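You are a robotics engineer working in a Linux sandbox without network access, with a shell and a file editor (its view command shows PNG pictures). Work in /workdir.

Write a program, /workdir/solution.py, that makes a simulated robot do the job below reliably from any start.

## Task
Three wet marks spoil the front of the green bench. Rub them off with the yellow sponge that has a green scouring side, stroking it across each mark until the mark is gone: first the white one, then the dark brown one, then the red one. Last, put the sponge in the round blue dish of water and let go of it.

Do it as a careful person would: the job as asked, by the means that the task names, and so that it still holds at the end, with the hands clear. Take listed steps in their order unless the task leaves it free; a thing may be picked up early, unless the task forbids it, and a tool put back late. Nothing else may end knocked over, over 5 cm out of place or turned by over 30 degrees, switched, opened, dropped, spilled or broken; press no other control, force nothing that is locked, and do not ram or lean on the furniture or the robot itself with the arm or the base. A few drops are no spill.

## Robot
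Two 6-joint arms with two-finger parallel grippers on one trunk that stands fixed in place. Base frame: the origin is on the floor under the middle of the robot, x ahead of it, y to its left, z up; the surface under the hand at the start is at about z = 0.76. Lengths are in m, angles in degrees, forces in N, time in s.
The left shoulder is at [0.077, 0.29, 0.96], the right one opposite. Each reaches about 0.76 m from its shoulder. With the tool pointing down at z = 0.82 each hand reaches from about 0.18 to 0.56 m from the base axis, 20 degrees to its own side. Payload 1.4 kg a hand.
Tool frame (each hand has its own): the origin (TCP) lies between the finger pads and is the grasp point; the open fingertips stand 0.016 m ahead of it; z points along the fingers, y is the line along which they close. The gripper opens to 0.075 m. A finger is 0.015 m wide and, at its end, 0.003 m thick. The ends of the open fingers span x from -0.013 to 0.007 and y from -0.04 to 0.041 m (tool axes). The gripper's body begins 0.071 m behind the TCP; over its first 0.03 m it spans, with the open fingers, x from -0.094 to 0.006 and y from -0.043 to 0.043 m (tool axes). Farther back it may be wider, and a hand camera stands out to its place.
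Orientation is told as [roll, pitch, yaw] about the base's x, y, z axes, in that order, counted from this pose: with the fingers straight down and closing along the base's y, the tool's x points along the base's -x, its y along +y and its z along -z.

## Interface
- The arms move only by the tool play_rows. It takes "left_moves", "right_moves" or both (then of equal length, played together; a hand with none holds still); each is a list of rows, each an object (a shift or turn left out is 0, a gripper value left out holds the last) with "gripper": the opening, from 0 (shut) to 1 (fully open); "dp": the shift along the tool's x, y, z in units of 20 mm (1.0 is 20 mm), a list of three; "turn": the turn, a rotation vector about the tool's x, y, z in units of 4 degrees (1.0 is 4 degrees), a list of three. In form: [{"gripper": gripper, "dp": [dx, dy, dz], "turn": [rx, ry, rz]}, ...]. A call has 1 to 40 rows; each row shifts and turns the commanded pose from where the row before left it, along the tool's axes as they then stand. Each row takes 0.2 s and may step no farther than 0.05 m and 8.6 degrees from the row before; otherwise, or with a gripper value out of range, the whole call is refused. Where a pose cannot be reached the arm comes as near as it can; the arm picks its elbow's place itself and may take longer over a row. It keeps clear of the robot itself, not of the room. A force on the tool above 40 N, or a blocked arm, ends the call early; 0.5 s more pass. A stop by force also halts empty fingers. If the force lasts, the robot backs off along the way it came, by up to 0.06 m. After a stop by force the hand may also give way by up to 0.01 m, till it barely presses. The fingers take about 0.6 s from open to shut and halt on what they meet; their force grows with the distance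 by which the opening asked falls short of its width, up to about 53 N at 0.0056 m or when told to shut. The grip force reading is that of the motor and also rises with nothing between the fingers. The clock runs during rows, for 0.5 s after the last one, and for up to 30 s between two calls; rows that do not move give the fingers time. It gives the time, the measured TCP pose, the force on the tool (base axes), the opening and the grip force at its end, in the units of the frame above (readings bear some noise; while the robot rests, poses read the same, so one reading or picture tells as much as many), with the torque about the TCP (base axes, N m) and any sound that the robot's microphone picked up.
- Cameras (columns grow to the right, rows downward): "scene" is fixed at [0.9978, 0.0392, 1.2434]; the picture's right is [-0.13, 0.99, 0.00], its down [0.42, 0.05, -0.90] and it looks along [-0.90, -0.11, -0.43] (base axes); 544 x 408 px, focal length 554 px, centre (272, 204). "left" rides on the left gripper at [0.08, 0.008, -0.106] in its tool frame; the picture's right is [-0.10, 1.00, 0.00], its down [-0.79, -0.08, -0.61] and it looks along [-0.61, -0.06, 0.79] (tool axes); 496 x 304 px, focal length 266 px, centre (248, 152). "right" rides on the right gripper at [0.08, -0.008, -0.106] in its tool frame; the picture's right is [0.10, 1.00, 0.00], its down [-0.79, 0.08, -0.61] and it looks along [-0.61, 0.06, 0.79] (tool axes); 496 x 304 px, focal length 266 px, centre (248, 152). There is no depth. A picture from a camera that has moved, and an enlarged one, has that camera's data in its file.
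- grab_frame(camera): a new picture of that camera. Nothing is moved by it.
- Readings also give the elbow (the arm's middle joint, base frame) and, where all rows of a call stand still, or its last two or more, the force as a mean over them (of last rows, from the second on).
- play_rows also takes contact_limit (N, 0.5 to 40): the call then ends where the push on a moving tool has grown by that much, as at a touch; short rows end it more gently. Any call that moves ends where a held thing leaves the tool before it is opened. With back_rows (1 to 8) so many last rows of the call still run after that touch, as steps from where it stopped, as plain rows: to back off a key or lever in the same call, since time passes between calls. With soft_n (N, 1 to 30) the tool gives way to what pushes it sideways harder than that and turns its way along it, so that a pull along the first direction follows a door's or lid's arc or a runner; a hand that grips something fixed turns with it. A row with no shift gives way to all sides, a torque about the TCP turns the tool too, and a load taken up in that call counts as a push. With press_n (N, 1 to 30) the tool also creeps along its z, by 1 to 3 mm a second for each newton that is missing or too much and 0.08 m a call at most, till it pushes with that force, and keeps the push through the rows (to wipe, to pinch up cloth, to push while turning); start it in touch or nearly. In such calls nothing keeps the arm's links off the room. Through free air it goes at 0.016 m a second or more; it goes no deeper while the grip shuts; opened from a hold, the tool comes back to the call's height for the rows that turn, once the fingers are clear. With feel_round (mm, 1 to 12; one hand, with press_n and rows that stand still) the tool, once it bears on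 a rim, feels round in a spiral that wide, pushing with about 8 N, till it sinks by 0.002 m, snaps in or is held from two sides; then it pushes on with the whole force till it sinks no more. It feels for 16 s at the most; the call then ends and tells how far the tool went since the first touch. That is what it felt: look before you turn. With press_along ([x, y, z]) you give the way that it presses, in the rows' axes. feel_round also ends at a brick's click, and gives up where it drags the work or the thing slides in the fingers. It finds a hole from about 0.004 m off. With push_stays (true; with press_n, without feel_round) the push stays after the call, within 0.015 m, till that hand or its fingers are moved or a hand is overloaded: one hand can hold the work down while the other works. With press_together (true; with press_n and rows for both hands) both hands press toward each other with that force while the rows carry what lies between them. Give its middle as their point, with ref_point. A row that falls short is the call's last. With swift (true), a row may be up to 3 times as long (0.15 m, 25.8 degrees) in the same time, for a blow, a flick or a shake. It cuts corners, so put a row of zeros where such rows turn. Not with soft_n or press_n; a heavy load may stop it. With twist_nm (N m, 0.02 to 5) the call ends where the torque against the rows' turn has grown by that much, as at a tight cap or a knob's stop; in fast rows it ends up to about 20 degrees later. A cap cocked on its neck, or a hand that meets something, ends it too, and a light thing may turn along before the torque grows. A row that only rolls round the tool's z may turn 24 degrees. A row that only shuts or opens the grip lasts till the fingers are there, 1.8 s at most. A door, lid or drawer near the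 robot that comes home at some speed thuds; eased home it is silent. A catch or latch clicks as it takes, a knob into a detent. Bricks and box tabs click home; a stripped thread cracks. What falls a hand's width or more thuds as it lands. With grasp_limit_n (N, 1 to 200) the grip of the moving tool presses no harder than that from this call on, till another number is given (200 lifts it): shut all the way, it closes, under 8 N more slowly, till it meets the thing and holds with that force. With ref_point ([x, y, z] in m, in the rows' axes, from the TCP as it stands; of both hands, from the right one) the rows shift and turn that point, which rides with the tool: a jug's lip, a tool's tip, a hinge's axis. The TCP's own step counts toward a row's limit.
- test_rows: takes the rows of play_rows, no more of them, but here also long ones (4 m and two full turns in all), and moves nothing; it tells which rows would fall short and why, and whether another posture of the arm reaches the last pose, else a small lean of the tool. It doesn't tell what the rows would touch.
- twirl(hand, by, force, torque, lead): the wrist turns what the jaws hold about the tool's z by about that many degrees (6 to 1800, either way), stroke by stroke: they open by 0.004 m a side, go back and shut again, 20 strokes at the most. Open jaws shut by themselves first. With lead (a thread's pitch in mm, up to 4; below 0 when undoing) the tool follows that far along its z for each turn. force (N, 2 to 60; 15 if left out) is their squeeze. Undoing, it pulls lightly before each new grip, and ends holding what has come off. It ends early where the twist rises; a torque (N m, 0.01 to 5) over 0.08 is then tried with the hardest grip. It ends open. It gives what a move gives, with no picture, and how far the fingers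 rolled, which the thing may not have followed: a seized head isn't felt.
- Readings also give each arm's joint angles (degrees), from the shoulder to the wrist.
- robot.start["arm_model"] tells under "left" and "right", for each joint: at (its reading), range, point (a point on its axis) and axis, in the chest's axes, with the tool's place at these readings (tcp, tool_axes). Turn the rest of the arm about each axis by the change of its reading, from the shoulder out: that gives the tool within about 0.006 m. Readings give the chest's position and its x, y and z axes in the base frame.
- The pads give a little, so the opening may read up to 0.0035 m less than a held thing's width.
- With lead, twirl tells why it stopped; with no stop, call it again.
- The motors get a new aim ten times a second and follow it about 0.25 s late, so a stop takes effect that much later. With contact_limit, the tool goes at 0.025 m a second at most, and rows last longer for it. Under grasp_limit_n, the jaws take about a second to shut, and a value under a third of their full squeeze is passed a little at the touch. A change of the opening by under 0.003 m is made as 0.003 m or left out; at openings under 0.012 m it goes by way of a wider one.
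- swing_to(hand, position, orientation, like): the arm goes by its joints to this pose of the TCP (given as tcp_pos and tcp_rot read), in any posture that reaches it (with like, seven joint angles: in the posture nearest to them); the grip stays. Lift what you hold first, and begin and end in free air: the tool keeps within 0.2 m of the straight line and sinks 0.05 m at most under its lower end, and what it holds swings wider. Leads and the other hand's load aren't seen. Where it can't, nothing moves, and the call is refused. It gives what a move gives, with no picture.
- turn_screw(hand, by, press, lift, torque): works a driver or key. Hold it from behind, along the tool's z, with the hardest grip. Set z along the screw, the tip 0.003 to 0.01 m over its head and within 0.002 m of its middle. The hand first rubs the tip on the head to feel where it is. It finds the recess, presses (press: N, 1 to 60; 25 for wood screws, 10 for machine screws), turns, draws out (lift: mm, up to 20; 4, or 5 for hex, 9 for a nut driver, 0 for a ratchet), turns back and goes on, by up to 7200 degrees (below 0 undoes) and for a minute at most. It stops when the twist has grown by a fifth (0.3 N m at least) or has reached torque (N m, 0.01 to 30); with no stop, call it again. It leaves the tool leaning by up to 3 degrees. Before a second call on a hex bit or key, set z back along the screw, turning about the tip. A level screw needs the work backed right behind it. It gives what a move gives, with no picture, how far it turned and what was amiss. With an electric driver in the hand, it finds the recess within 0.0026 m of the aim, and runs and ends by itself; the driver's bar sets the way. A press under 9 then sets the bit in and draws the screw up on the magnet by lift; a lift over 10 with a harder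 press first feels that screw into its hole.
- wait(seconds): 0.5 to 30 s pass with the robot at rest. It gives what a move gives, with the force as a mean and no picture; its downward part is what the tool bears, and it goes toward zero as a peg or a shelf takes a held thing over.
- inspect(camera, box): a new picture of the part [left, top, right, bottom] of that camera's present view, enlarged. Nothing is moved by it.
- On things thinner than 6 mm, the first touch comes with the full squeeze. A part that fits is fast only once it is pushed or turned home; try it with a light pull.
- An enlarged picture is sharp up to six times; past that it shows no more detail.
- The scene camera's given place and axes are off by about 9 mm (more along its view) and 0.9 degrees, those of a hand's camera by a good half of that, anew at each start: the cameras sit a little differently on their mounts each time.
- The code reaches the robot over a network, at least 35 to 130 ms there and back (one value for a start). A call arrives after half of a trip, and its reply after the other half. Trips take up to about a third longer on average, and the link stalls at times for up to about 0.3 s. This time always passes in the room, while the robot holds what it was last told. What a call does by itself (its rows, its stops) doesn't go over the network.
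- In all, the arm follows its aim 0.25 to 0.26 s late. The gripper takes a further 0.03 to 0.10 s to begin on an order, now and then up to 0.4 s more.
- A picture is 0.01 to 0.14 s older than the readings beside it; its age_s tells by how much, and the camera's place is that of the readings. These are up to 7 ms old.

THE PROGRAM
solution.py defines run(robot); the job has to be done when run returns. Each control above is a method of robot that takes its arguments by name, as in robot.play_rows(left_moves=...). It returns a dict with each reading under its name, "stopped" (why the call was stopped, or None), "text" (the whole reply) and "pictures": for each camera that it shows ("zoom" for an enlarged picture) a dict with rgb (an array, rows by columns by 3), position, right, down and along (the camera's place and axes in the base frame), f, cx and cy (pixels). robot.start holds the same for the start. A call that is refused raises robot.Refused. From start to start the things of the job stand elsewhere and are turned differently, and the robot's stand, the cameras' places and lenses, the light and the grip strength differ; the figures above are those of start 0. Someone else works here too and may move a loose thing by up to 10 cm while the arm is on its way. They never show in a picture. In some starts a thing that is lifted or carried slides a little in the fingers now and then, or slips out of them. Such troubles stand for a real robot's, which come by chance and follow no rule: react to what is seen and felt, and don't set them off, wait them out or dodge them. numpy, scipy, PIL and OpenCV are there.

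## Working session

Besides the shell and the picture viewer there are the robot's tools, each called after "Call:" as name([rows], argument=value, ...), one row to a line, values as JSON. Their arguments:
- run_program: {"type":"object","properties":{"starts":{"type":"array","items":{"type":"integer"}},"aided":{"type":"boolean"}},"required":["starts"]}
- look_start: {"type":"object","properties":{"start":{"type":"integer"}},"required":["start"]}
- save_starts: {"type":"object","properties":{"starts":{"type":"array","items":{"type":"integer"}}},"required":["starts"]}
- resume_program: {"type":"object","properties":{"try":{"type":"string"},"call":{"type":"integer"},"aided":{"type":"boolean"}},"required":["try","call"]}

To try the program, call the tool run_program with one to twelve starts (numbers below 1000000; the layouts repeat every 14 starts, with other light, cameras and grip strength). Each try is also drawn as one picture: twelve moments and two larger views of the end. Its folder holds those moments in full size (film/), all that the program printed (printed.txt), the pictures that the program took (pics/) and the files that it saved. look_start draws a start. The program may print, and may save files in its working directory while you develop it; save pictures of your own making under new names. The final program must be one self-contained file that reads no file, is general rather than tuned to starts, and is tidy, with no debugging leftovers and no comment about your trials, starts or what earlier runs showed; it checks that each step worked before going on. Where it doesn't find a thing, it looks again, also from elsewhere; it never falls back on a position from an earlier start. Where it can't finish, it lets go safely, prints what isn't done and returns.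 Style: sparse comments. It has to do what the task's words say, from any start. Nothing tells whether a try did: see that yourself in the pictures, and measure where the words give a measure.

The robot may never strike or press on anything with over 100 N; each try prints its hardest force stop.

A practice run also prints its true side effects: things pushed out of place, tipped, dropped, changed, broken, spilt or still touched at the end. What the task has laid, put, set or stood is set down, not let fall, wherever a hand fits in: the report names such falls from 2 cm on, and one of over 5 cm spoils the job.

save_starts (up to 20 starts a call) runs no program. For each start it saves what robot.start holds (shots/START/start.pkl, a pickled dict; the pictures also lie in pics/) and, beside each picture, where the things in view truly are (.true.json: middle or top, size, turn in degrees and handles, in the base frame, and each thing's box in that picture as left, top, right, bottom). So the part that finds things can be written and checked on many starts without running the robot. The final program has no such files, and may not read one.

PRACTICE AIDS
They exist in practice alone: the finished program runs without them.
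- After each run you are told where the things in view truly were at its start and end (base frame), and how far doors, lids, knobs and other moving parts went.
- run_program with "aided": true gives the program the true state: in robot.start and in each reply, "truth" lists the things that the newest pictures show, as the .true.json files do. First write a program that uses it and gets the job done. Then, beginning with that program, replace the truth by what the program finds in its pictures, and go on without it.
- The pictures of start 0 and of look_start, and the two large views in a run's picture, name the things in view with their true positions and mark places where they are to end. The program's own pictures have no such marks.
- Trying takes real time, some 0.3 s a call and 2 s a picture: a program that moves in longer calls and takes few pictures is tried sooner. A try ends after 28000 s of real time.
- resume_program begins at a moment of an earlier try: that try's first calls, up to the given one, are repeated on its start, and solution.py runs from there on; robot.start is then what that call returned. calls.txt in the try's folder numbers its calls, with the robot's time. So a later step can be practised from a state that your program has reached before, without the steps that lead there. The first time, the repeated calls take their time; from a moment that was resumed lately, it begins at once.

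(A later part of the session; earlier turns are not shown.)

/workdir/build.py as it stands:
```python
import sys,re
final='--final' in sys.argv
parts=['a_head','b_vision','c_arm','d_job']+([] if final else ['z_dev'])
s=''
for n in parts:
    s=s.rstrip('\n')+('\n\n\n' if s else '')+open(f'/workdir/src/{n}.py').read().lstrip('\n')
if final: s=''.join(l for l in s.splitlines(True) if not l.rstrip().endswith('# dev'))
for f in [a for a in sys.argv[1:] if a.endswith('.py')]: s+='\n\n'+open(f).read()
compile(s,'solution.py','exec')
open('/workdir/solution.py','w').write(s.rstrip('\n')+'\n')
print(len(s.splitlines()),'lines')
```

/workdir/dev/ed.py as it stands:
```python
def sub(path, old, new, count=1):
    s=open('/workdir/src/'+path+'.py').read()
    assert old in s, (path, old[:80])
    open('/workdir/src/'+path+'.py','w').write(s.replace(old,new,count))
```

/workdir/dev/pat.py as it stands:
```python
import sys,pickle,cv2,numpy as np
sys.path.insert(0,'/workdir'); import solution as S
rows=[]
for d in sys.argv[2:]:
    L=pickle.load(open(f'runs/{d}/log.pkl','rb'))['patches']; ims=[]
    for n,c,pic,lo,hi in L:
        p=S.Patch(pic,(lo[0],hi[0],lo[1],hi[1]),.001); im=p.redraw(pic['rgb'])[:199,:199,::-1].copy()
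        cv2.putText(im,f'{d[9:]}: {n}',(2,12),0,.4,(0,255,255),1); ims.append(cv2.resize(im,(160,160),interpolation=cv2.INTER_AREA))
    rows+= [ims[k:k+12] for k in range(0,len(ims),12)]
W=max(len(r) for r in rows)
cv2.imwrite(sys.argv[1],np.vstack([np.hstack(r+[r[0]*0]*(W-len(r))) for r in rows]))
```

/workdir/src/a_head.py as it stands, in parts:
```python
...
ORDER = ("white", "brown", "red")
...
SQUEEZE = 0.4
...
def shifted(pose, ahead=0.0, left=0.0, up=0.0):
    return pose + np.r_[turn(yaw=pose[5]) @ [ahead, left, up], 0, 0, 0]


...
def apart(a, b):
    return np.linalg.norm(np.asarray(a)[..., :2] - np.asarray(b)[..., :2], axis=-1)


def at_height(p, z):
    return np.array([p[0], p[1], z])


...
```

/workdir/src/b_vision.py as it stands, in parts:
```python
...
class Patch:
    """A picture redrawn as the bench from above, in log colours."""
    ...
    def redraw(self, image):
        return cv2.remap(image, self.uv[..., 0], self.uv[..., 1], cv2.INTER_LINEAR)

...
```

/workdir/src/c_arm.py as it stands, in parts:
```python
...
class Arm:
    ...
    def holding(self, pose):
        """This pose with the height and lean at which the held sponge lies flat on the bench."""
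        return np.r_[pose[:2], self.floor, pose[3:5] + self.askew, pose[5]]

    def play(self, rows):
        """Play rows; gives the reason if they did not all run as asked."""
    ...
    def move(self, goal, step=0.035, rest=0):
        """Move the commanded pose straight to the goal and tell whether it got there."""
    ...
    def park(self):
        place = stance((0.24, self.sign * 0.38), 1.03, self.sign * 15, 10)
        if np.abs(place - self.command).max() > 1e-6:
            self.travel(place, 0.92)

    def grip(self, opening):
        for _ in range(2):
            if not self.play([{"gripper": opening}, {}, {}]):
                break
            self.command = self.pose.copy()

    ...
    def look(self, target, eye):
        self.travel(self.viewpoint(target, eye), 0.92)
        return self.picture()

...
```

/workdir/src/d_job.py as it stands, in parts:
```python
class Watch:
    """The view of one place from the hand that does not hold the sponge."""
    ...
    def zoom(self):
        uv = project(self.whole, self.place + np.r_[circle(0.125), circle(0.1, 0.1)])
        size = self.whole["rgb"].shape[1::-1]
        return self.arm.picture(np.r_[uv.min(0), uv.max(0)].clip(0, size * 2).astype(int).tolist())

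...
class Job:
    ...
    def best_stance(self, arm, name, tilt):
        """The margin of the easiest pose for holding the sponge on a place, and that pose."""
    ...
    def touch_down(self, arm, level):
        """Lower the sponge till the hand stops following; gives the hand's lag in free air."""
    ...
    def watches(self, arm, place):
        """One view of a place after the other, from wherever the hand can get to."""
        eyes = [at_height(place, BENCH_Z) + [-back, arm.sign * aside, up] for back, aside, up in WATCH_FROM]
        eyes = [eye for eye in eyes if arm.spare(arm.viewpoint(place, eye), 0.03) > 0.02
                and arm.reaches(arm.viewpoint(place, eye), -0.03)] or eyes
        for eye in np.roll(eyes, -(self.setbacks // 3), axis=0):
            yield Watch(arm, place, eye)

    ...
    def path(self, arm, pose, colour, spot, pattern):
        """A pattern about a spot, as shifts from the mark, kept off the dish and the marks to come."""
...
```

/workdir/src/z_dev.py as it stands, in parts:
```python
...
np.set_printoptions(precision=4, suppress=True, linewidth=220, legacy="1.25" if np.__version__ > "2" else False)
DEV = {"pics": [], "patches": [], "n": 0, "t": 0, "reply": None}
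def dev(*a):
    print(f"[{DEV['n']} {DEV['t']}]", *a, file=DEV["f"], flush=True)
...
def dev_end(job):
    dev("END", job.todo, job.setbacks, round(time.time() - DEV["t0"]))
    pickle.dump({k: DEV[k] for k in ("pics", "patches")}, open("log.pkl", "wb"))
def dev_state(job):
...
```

```bash
cd /workdir && python - <<'E'
import sys; sys.path.insert(0,'dev')
from ed import sub
sub('d_job','''        self.arm, self.eye, self.level = arm, eye, place[2]
''','''        self.arm, self.eye = arm, eye
''')
sub('d_job','''self.arm.look(at_height(place, self.level), self.eye)''','''self.arm.look(self.place, self.eye)''')
sub('d_job','''self.watches(arm, self.places["dish"] + [0, 0, 0.04])''','''self.watches(arm, self.places["dish"])''')
sub('d_job','''        hover = shifted(arm.holding(self.best_stance(arm, "dish", arm.tilt)[1]), up=0.08)
''','''        # A little more upright, the hand keeps its camera off the rim
        ease, pose = self.best_stance(arm, "dish", min(arm.tilt, 33))
        if ease < 0.02:
            pose = self.best_stance(arm, "dish", arm.tilt)[1]
        hover = shifted(arm.holding(pose), up=0.08)
''')
E
python build.py; ls dev; cat dev/res*.py 2>/dev/null | head -40
python dev/pat.py /tmp/pat.png 029_start196 029_start197 029_start198 029_start202 029_start204 029_start205;python dev/pat.py /tmp/pat2.png 029_start206 029_start207 029_start208 029_start213 029_start214
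```

```text
1371 lines
__pycache__
cal1.py
cal2.py
cal3.py
cling.py
cling2.py
dbg.py
ed.py
ev_held.py
ev_scene.py
exp.py
exp_t.py
held.py
lib.py
load.py
m_a.png
m_b.png
m_c.png
m_d.png
m_e.png
mk.sh
mkexp.sh
mont.py
old
pat.py
pics.py
reach.py
rect.png
rect.py
res.py
seqs.py
snag.py
solution_010.py
stain.py
t.png
t2.png
t3.png
tab.py
tile.py
tips.py
tl.py
tv.py
vis.py
import sys,pickle,cv2,numpy as np,json,glob
sys.path.insert(0,'/workdir'); import solution as S
from PIL import Image
def series():
    for d in sys.argv[2:]:
        L=pickle.load(open(f'runs/{d}/log.pkl','rb'))['patches']
        for col in S.ORDER:
            P=[(pic,S.Patch(pic,(lo[0],lo[0]+.1995,lo[1],lo[1]+.1995),.001)) for n,c,pic,lo,hi in L if c==col][:3]
            if P: yield d,col,P
rows=[]
for d,col,P in series():
    ims=[]
    C=[cv2.GaussianBlur(p.contrast(.05),(0,0),.8) for _,p in P]
    for k in range(3):
        k=min(k,len(P)-1)
        ims.append(P[k][1].redraw(P[k][0]['rgb'])[...,::-1])
        ims.append(((C[k]*600+128).clip(0,255)*P[k][1].free[...,None]).astype(np.uint8)[...,::-1])
        if k: ims.append((((C[k]-C[k-1])*1200+128).clip(0,255)*P[k][1].free[...,None]).astype(np.uint8)[...,::-1])
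    rows.append(np.hstack(ims))
cv2.imwrite(sys.argv[1],np.vstack(rows))
```

View /tmp/pat.png

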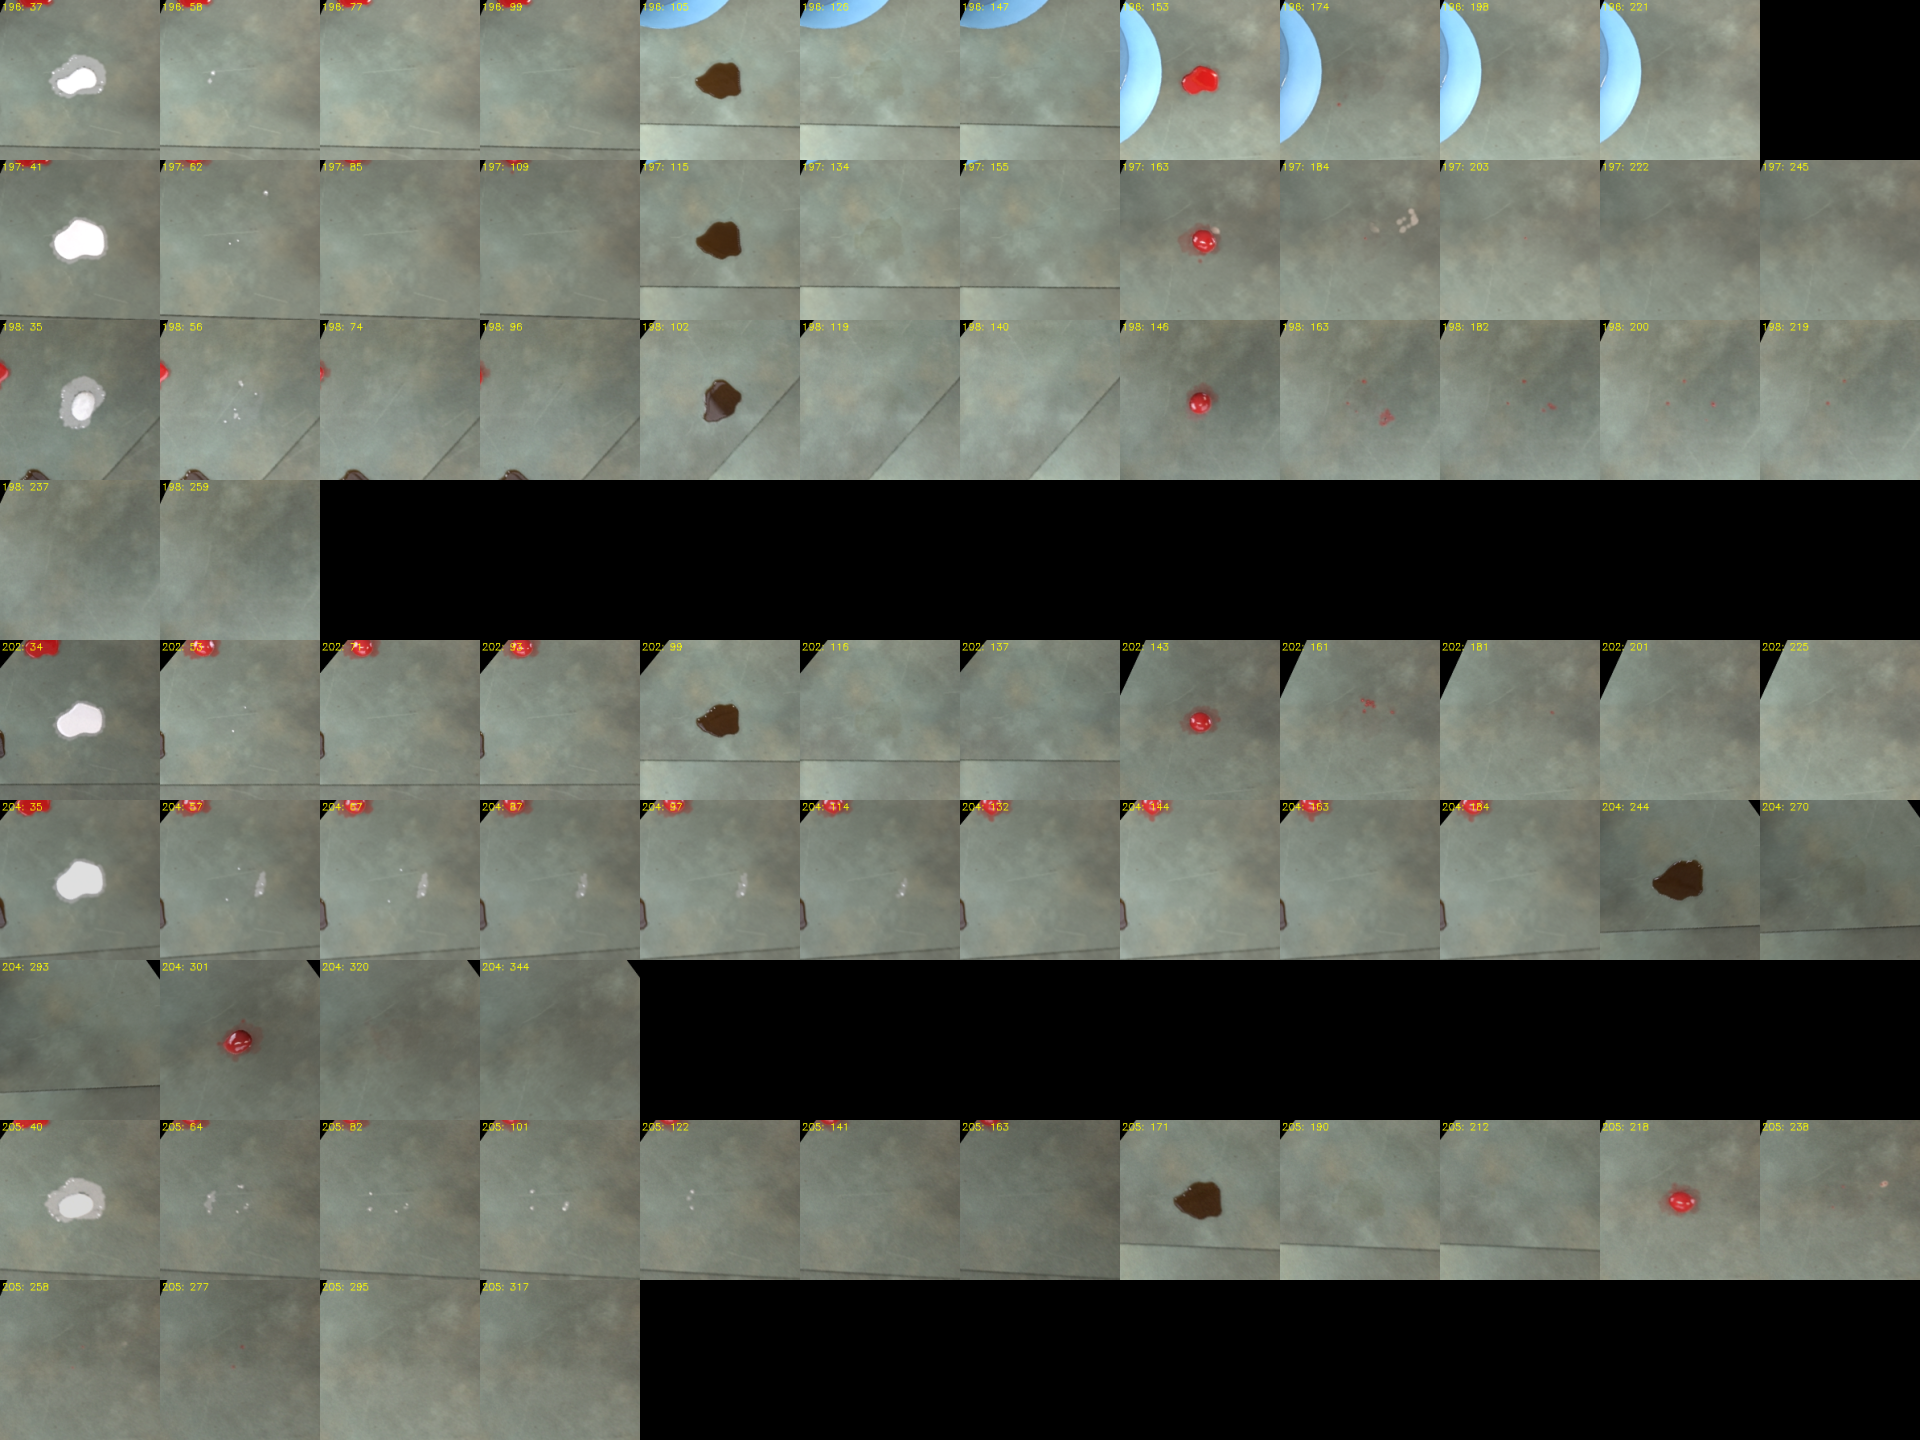

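View /tmp/pat2.png

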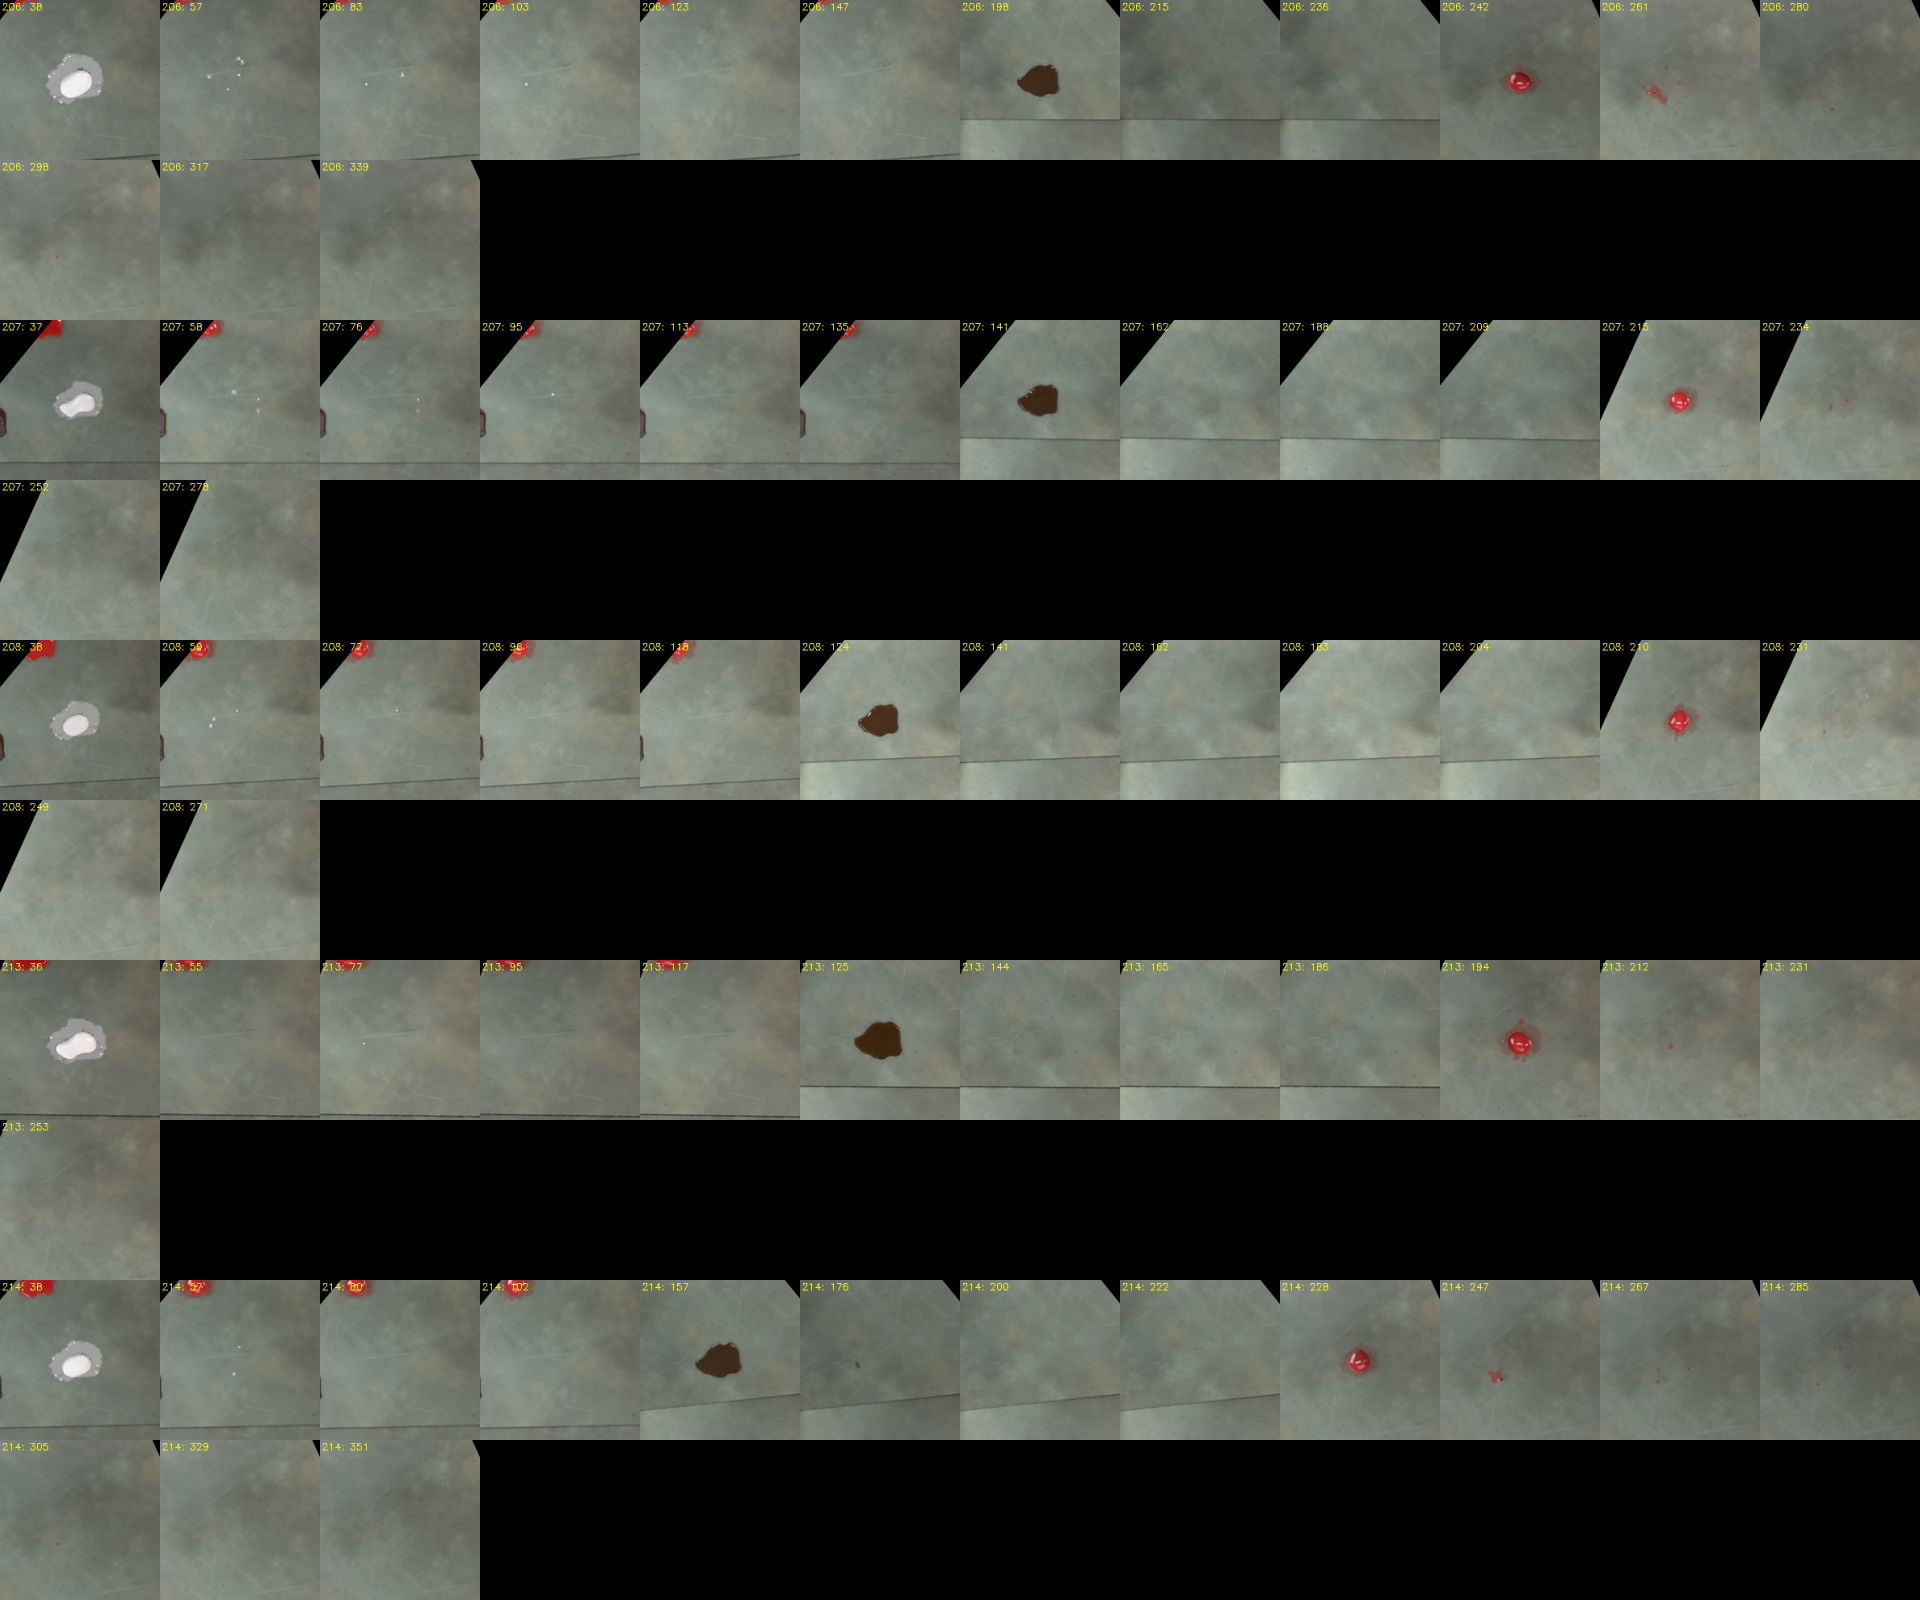

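```bash
cd /workdir && ls runs/029_start197 runs/029_start197/film; ls runs/029_start197/pics | tail -5
```

```text
runs/029_start197:
calls.txt
film
film.png
log.pkl
log.txt
pics
printed.txt
solution.py
states.txt

runs/029_start197/film:
00_0s.png
01_13s.png
02_37s.png
03_61s.png
04_81s.png
05_101s.png
06_129s.png
07_162s.png
08_198s.png
09_236s.png
10_273s.png
11_310s.png
306_left.png
310_right.json
310_right.png
311_zoom.json
311_zoom.png
```

View /workdir/runs/029_start197/film.png

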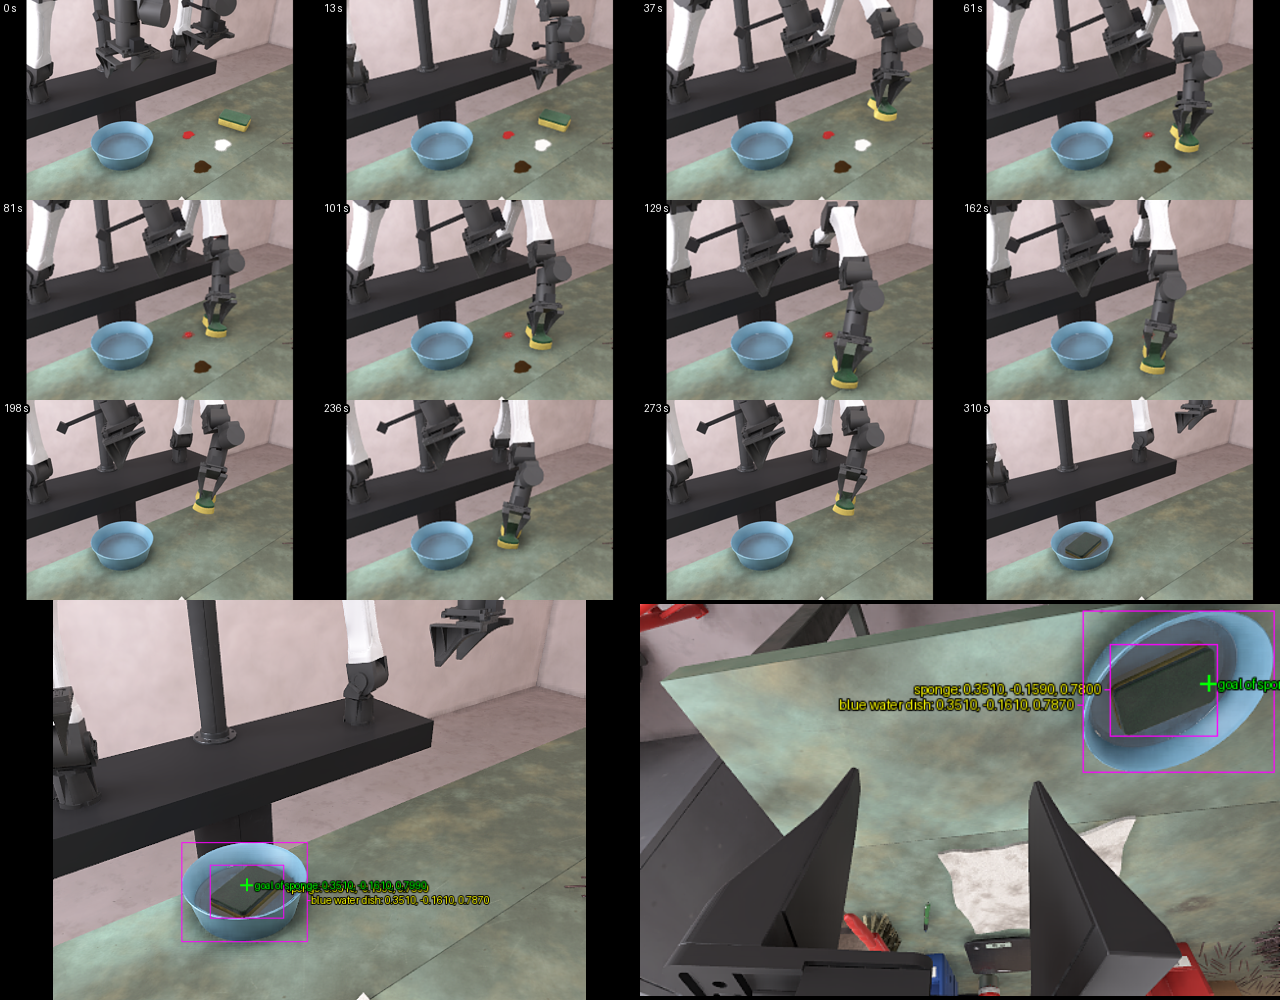

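```bash
cd /workdir && cat >> src/z_dev.py <<'E'
def dev_bench(job):
    ps = [job.places[c] for c in ORDER if c in job.places]
    if len(ps) < 3 or job.holder: return
    c = np.mean(ps, 0); arm = job.arms[0]
    with suppress(Trouble):
        w = Watch(arm, c, c + [-0.12, 0.08, 0.42])
        for dx, dy in ((-.09, -.1), (-.09, .1), (.09, -.1), (.09, .1)):
            w.place = c + [dx, dy, 0]; pic = w.zoom()
            DEV["bench"].append((pic, w.place))
        arm.park()
E
python - <<'E'
s=open('/workdir/src/z_dev.py').read()
s=s.replace('"patches": [], ','"patches": [], "bench": [], ').replace('''    pickle.dump({k: DEV[k] for k in ("pics", "patches")}''','''    dev_bench(job)
    pickle.dump({k: DEV[k] for k in ("pics", "patches", "bench")}''')
open('/workdir/src/z_dev.py','w').write(s)
E
cat > dev/bench.py <<'E'
import sys,pickle,cv2,numpy as np
sys.path.insert(0,'/workdir'); import solution as S
ims=[]
for d in sys.argv[2:]:
    B=pickle.load(open(f'runs/{d}/log.pkl','rb'))['bench']
    if len(B)<4: continue
    t=[S.Patch(p,(c[0]-.09,c[0]+.0895,c[1]-.1,c[1]+.0995),.0007).redraw(p['rgb'])[:257,:285,::-1] for p,c in B]
    im=np.vstack([np.hstack(t[:2]),np.hstack(t[2:])]).copy(); cv2.putText(im,d,(2,12),0,.5,(0,255,255),1); ims.append(im)
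while len(ims)%3: ims.append(ims[0]*0)
cv2.imwrite(sys.argv[1],np.vstack([np.hstack(ims[k:k+3]) for k in range(0,len(ims),3)]))
E
cat > dev/inject.py <<'E'
LAYOUT = {0: (0.444, 0.137), 1: (0.448, 0.219), 2: (0.342, 0.136), 3: (0.445, 0.256), 4: (0.566, 0.155), 5: (0.511, 0.193), 6: (0.486, 0.213),
          7: (0.504, 0.185), 8: (0.56, 0.167), 9: (0.503, 0.236), 10: (0.54, 0.147), 11: (0.491, 0.206), 12: (0.538, 0.239), 13: (0.462, 0.195)}
FAULT = {}
def want(name):
    if "layout" not in FAULT:
        c = DEV["truth"]["sponge"]["centre"]
        FAULT["layout"] = min(LAYOUT, key=lambda k: apart(LAYOUT[k], c))
        FAULT["left"] = list(PLAN.get(FAULT["layout"], ()))
    if name in FAULT["left"]:
        FAULT["left"].remove(name); dev("INJECT", name); print("inject", name)
        return True
def drop(arm):
    arm.play([{"gripper": 1}, {}, {}, {}]); arm.play([{"dp": [0, 0, -0.01]}]); arm.play([{"gripper": SQUEEZE}, {}, {}])
_carry, _look, _rub, _stow, _line = Job.carry, Job.look_for_sponge, Job.rub, Job.stow, Job.line_up
def carry(self, arm, goal):
    k = FAULT["carry", self.todo[0]] = FAULT.get(("carry", self.todo[0]), 0) + 1
    if want(f"before {self.todo[0]} {k}"): drop(arm)
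    if want(f"edge {self.todo[0]} {k}"):
        p = arm.command.copy(); q = np.r_[p[:2], 0.83, 0, -20, p[5]]; arm.move(q)
        arm.move(np.r_[q[:2], 0.83, -62 * arm.sign, -20, q[5]], step=0.01); drop(arm); arm.move(shifted(q, up=0.05)); arm.move(shifted(p, up=0.05))
    if self.todo[0] == "dish" and want("rim"):
        d = self.places["dish"]; v = (arm.pose[:3] - d) * [1, 1, 0]; v *= 0.075 / np.linalg.norm(v)
        _carry(self, arm, goal + np.r_[v, 0, 0, 0]); drop(arm)
    if self.todo[0] == "dish" and want("outer rim"):
        d = self.places["dish"]; v = (arm.pose[:3] - d) * [1, 1, 0]; v *= 0.1 / np.linalg.norm(v)
        _carry(self, arm, goal + np.r_[v, 0, 0, 0]); drop(arm)
    _carry(self, arm, goal)
def look(self, arm):
    s = _look(self, arm)
    if want("sponge far"): s.place = s.place + [-0.05, 0.08, 0]
    elif want("sponge near"): s.place = s.place + [0.02, -0.035, 0]
    return s
def rub(self, arm, watch, pose, colour, path):
    _rub(self, arm, watch, pose, colour, path)
    if want("slide " + colour):
        self.touch_down(arm, arm.floor); arm.grip(0.85); arm.move(shifted(arm.command, -0.02, 0, 0.012), step=0.005); arm.grip(SQUEEZE)
        arm.move(shifted(arm.command, up=0.04), step=0.01)
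def stow(self, arm):
    if want("dish"):
        self.places["dish"] = self.places["dish"] + [0.06, 0.07, 0]
        if self.dish_in_scene is not None: self.dish_in_scene = self.dish_in_scene + [0.06, 0.07, 0]
    if want("dish unseen"): self.places["dish"] = self.places["dish"] + [-0.06, 0.07, 0]
    _stow(self, arm)
Job.carry, Job.look_for_sponge, Job.rub, Job.stow = carry, look, rub, stow
E
cat > dev/plan1.py <<'E'
PLAN = {5: ["sponge far", "before white 1", "dish"], 0: ["sponge near", "before white 4", "rim"], 1: ["edge white 4", "dish unseen"], 3: ["slide white", "before red 2", "outer rim"],
        8: ["before brown 3"], 13: ["before brown 4", "before dish 1"]}
E
python build.py dev/plan1.py dev/inject.py
```

```text
1432 lines
```

Call:
run_program(starts=[201,224,225,227,204,237], aided=true)

```text
start 201: the program ran to its end; ended at 792 s after 626 calls; force stops 0; side effects: none; picture: runs/030_start201/film.png
truly, at the start (base frame, m): sponge middle [0.511, 0.193, 0.776]; blue water dish middle [0.465, -0.211, 0.787], turned 89.0 degrees
truly, at the end (base frame, m): sponge middle [0.456, -0.202, 0.78]; blue water dish middle [0.47, -0.21, 0.787], turned 89.0 degrees
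inject sponge far
setback: the sponge has moved
inject before white 1
setback: the sponge is not in the hand
done: white
setback: the sponge did not change hands
setback: the sponge did not change hands
setback: the sponge did not change hands
setback: the sponge did not change hands
done: brown
done: red
inject dish
setback: the dish has moved
done: dish

start 224: the program ran to its end; ended at 551 s after 507 calls; force stops 0; side effects: sponge is still touched; picture: runs/030_start224/film.png
truly, at the start (base frame, m): sponge middle [0.444, 0.137, 0.776]; blue water dish middle [0.368, -0.168, 0.787], turned 0.0 degrees
truly, at the end (base frame, m): sponge middle [0.24, 0.376, 1.026]; blue water dish middle [0.368, -0.168, 0.787], turned 0.0 degrees
inject sponge near
inject before white 4
setback: the sponge is not in the hand
done: white
done: brown
done: red
inject rim
setback: the sponge is not in the hand
setback: the sponge is not over the dish
setback: the left hand could not get there
setback: the left hand could not get there
setback: the left hand could not get there
setback: the left hand could not get there
setback: the left hand could not get there
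setback: the left hand could not get there
setback: the left hand could not get there
setback: the left hand could not get there
setback: the left hand could not get there
setback: the left hand could not get there
setback: the left hand could not get there
setback: the left hand could not get there
setback: the left hand could not get there
setback: the left hand could not get there
setback: the left hand could not get there
setback: the left hand could not get there
setback: the left hand could not get there
not done: ['dish']

start 225: the program ran to its end; ended at 343 s after 308 calls; force stops 0; side effects: none; picture: runs/030_start225/film.png
truly, at the start (base frame, m): sponge middle [0.448, 0.219, 0.776]; blue water dish middle [0.351, -0.161, 0.787], turned 25.0 degrees
truly, at the end (base frame, m): sponge middle [0.353, -0.162, 0.78]; blue water dish middle [0.352, -0.164, 0.787], turned 25.0 degrees
inject edge white 4
setback: the sponge is not in the hand
done: white
done: brown
done: red
inject dish unseen
done: dish

start 227: the program ran to its end; ended at 435 s after 371 calls; force stops 6, the hardest at 42 N; side effects: none; picture: runs/030_start227/film.png
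truly, at the start (base frame, m): sponge middle [0.445, 0.256, 0.776]; blue water dish middle [0.395, -0.204, 0.787], turned 124.0 degrees
truly, at the end (base frame, m): sponge middle [0.396, -0.206, 0.78]; blue water dish middle [0.399, -0.21, 0.787], turned 124.0 degrees
setback: the white mark is not to be seen
inject slide white
done: white
done: brown
inject before red 2
setback: the sponge is not in the hand
done: red
inject outer rim
setback: the sponge is not in the hand
done: dish

start 204: the program ran to its end; ended at 503 s after 427 calls; force stops 0; side effects: none; picture: runs/030_start204/film.png
truly, at the start (base frame, m): sponge middle [0.56, 0.167, 0.776]; blue water dish middle [0.501, -0.302, 0.787], turned 63.0 degrees
truly, at the end (base frame, m): sponge middle [0.505, -0.292, 0.78]; blue water dish middle [0.508, -0.302, 0.787], turned 62.0 degrees
done: white
inject before brown 3
setback: the sponge is not in the hand
done: brown
done: red
done: dish

start 237: the program ran to its end; ended at 524 s after 430 calls; force stops 0; side effects: none; picture: runs/030_start237/film.png
truly, at the start (base frame, m): sponge middle [0.462, 0.195, 0.776]; blue water dish middle [0.373, -0.158, 0.787], turned -7.0 degrees
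truly, at the end (base frame, m): sponge middle [0.37, -0.159, 0.78]; blue water dish middle [0.373, -0.158, 0.787], turned -7.0 degrees
done: white
inject before brown 4
setback: the sponge is not in the hand
done: brown
done: red
inject before dish 1
setback: the sponge is not in the hand
done: dish
```

```bash
cd /workdir; awk '/INJECT rim/{f=1} f' runs/030_start224/log.txt | grep -vE "servo" | head -40 | cut -c1-330
```

```text
[246 276.0] INJECT rim
[252 283.2] lost left [  0.3595  -0.1676   0.8768   3.2    -32.2    -57.2   ] err [-0.002   0.0004  0.005 ] 0.03 0.0 sponge [0.365, -0.089, 0.83] zs [0.841 0.82  0.818 0.839] rel [-0.0631  0.0472 -0.0468] dish-sponge [ 0.003 -0.079]
[252 283.2] TROUBLE the sponge is not in the hand
[259 293.5] in dish 0.09657759024847633 0.23650002131014788
[262 299.2] share [('sponge', 'left', 0.2, 0.38), ('dish', 'left', 0.0, 0.0)]
[270 310.2] pick left flat [ 0.4014 -0.1318  0.7755] 120.52939347883735 0.03567645964703975 [  0.4014  -0.1318   0.7825   0.     -30.     -59.4706]
[272 312.2] refit [ 0.368  -0.0907  0.8316] [  4.2853   6.5997 -58.4977] 0.96 1.0 0.95 True
[275 315.0] refit [ 0.3657 -0.0919  0.8355] [  3.6374   4.8082 -59.4809] 0.98 1.0 0.25 True
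[278 317.3] refit [ 0.3651 -0.0925  0.8348] [  3.5838   4.6776 -59.2692] 0.98 1.0 0.26 True
[280 318.7] refit [ 0.3642 -0.094   0.8333] [  3.5305   4.4824 -59.2679] 0.57 0.58 2.48 True
[282 320.0] refit [ 0.364  -0.0933  0.8344] [  3.4519   4.2583 -59.2595] 0.75 0.41 1.49 True
[284 321.5] refit [ 0.3655 -0.0933  0.8353] [  3.6963   3.8726 -59.3511] 0.92 0.44 0.66 True
[286 323.6] gripped left [  0.3671  -0.0984   0.8484   3.6    -26.3    -61.    ] err [ 0.0017 -0.0013  0.007 ] 0.0316 9.1 sponge [0.366, -0.092, 0.83] zs [0.816 0.823 0.82  0.839] rel [-0.0061  0.0021 -0.0184] dish-sponge [ 0.002 -0.076]
[288 325.1] share [('dish', 'left', 0.0, 0.0)]
[289 325.1] overlap 0.72 8.3 0.0316
[297 333.4] held fit [ 0.4101 -0.0954  0.8526] [ 0.3751 -0.1628  0.8526] 0.82
[297 333.4] miss [ 0.0376 -0.066  -0.0386]
[300 336.1] held fit [ 0.3337 -0.129   0.8459] [ 0.3751 -0.1628  0.8459] 0.76
[300 336.1] miss [ 0.0509  0.0162 -0.0319]
[303 338.0] held fit [ 0.3537 -0.1178  0.8565] [ 0.3751 -0.1628  0.8565] 0.81
[303 338.0] miss [ 0.0493 -0.0066 -0.0425]
[306 339.9] held fit [ 0.3546 -0.1189  0.8565] [ 0.3751 -0.1628  0.8565] 0.83
[306 339.9] miss [ 0.048  -0.0062 -0.0425]
[307 339.9] hover left [  0.3195  -0.1843   0.9324   3.6    -27.     -57.6   ] err [-0.0029 -0.0003  0.0067] 0.0316 8.0 sponge [0.319, -0.179, 0.91] zs [0.899 0.901 0.898 0.897] rel [-0.0047  0.0024 -0.0224] dish-sponge [0.049 0.011]
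[307 339.9] TROUBLE the sponge is not over the dish
[309 343.4] share [('dish', 'left', 0.0, 0.0)]
[310 343.4] overlap 0.72 8.0 0.0316
[313 348.4] STOP right None ['right hand out of reach, approached as far as the arm can: row 12 (row 12: joint 4 at its end (1 is at the shoulder); short by 0.003 m and 4.0 degrees)'] [  0.24  -0.38   1.03   0.   -10.   -15.  ] [  0.2897  -0.4153   1.0206  -0.3    -21.1     64.2   ] 0.0749 0.0
[313 348.4] EXTRA {'right hand out of reach, approached as far as the arm can': 'row 12 (row 12: joint 4 at its end (1 is at the shoulder); short by 0.003 m and 4.0 degrees)'}
[315 349.3] STOP right None ['right hand out of reach, approached as far as the arm can: row 1 (row 1: joint 4 at its end (1 is at the shoulder); short by 0.006 m and 3.0 degrees)'] [  0.2902  -0.4151   1.0213  -0.2    -20.6     64.2   ] [  0.2907  -0.4149   1.0211  -0.5    -21.5     64.7   ] 0.0749 0.0
[315 349.3] EXTRA {'right hand out of reach, approached as far as the arm can': 'row 1 (row 1: joint 4 at its end (1 is at the shoulder); short by 0.006 m and 3.0 degrees)'}
[317 350.5] STOP left None ["left hand out of reach, approached as far as the arm can: row 2 (row 2: the arm can't take that pose from this posture; short by 0.007 m and 0.0 degrees)"] [  0.3168  -0.1844   0.9334   3.6    -26.3    -62.0777] [  0.3218  -0.195    0.9381   3.6    -27.     -61.8   ] 0.0316 8.5
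[317 350.5] EXTRA {'left hand out of reach, approached as far as the arm can': "row 2 (row 2: the arm can't take that pose from this posture; short by 0.007 m and 0.0 degrees)"}
[317 350.5] TROUBLE the left hand could not get there
[319 354.1] share [('dish', 'left', 0.0, 0.0)]
[320 354.1] overlap 0.72 8.5 0.0316
[323 359.3] STOP right None ['right hand out of reach, approached as far as the arm can: row 12 (row 12: joint 4 at its end (1 is at the shoulder); short by 0.003 m and 4.0 degrees)'] [  0.24  -0.38   1.03   0.   -10.   -15.  ] [  0.2909  -0.4124   1.0208  -0.5    -22.2     64.8   ] 0.0749 0.1
[323 359.3] EXTRA {'right hand out of reach, approached as far as the arm can': 'row 12 (row 12: joint 4 at its end (1 is at the shoulder); short by 0.003 m and 4.0 degrees)'}
[325 360.2] STOP right None ['right hand out of reach, approached as far as the arm can: row 1 (row 1: joint 4 at its end (1 is at the shoulder); short by 0.007 m and 4.0 degrees)'] [  0.2882  -0.4119   1.0205  -1.8    -21.6     64.2   ] [  0.2914  -0.4122   1.0201  -0.6    -22.5     65.3   ] 0.0749 0.1
[325 360.2] EXTRA {'right hand out of reach, approached as far as the arm can': 'row 1 (row 1: joint 4 at its end (1 is at the shoulder); short by 0.007 m and 4.0 degrees)'}
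```

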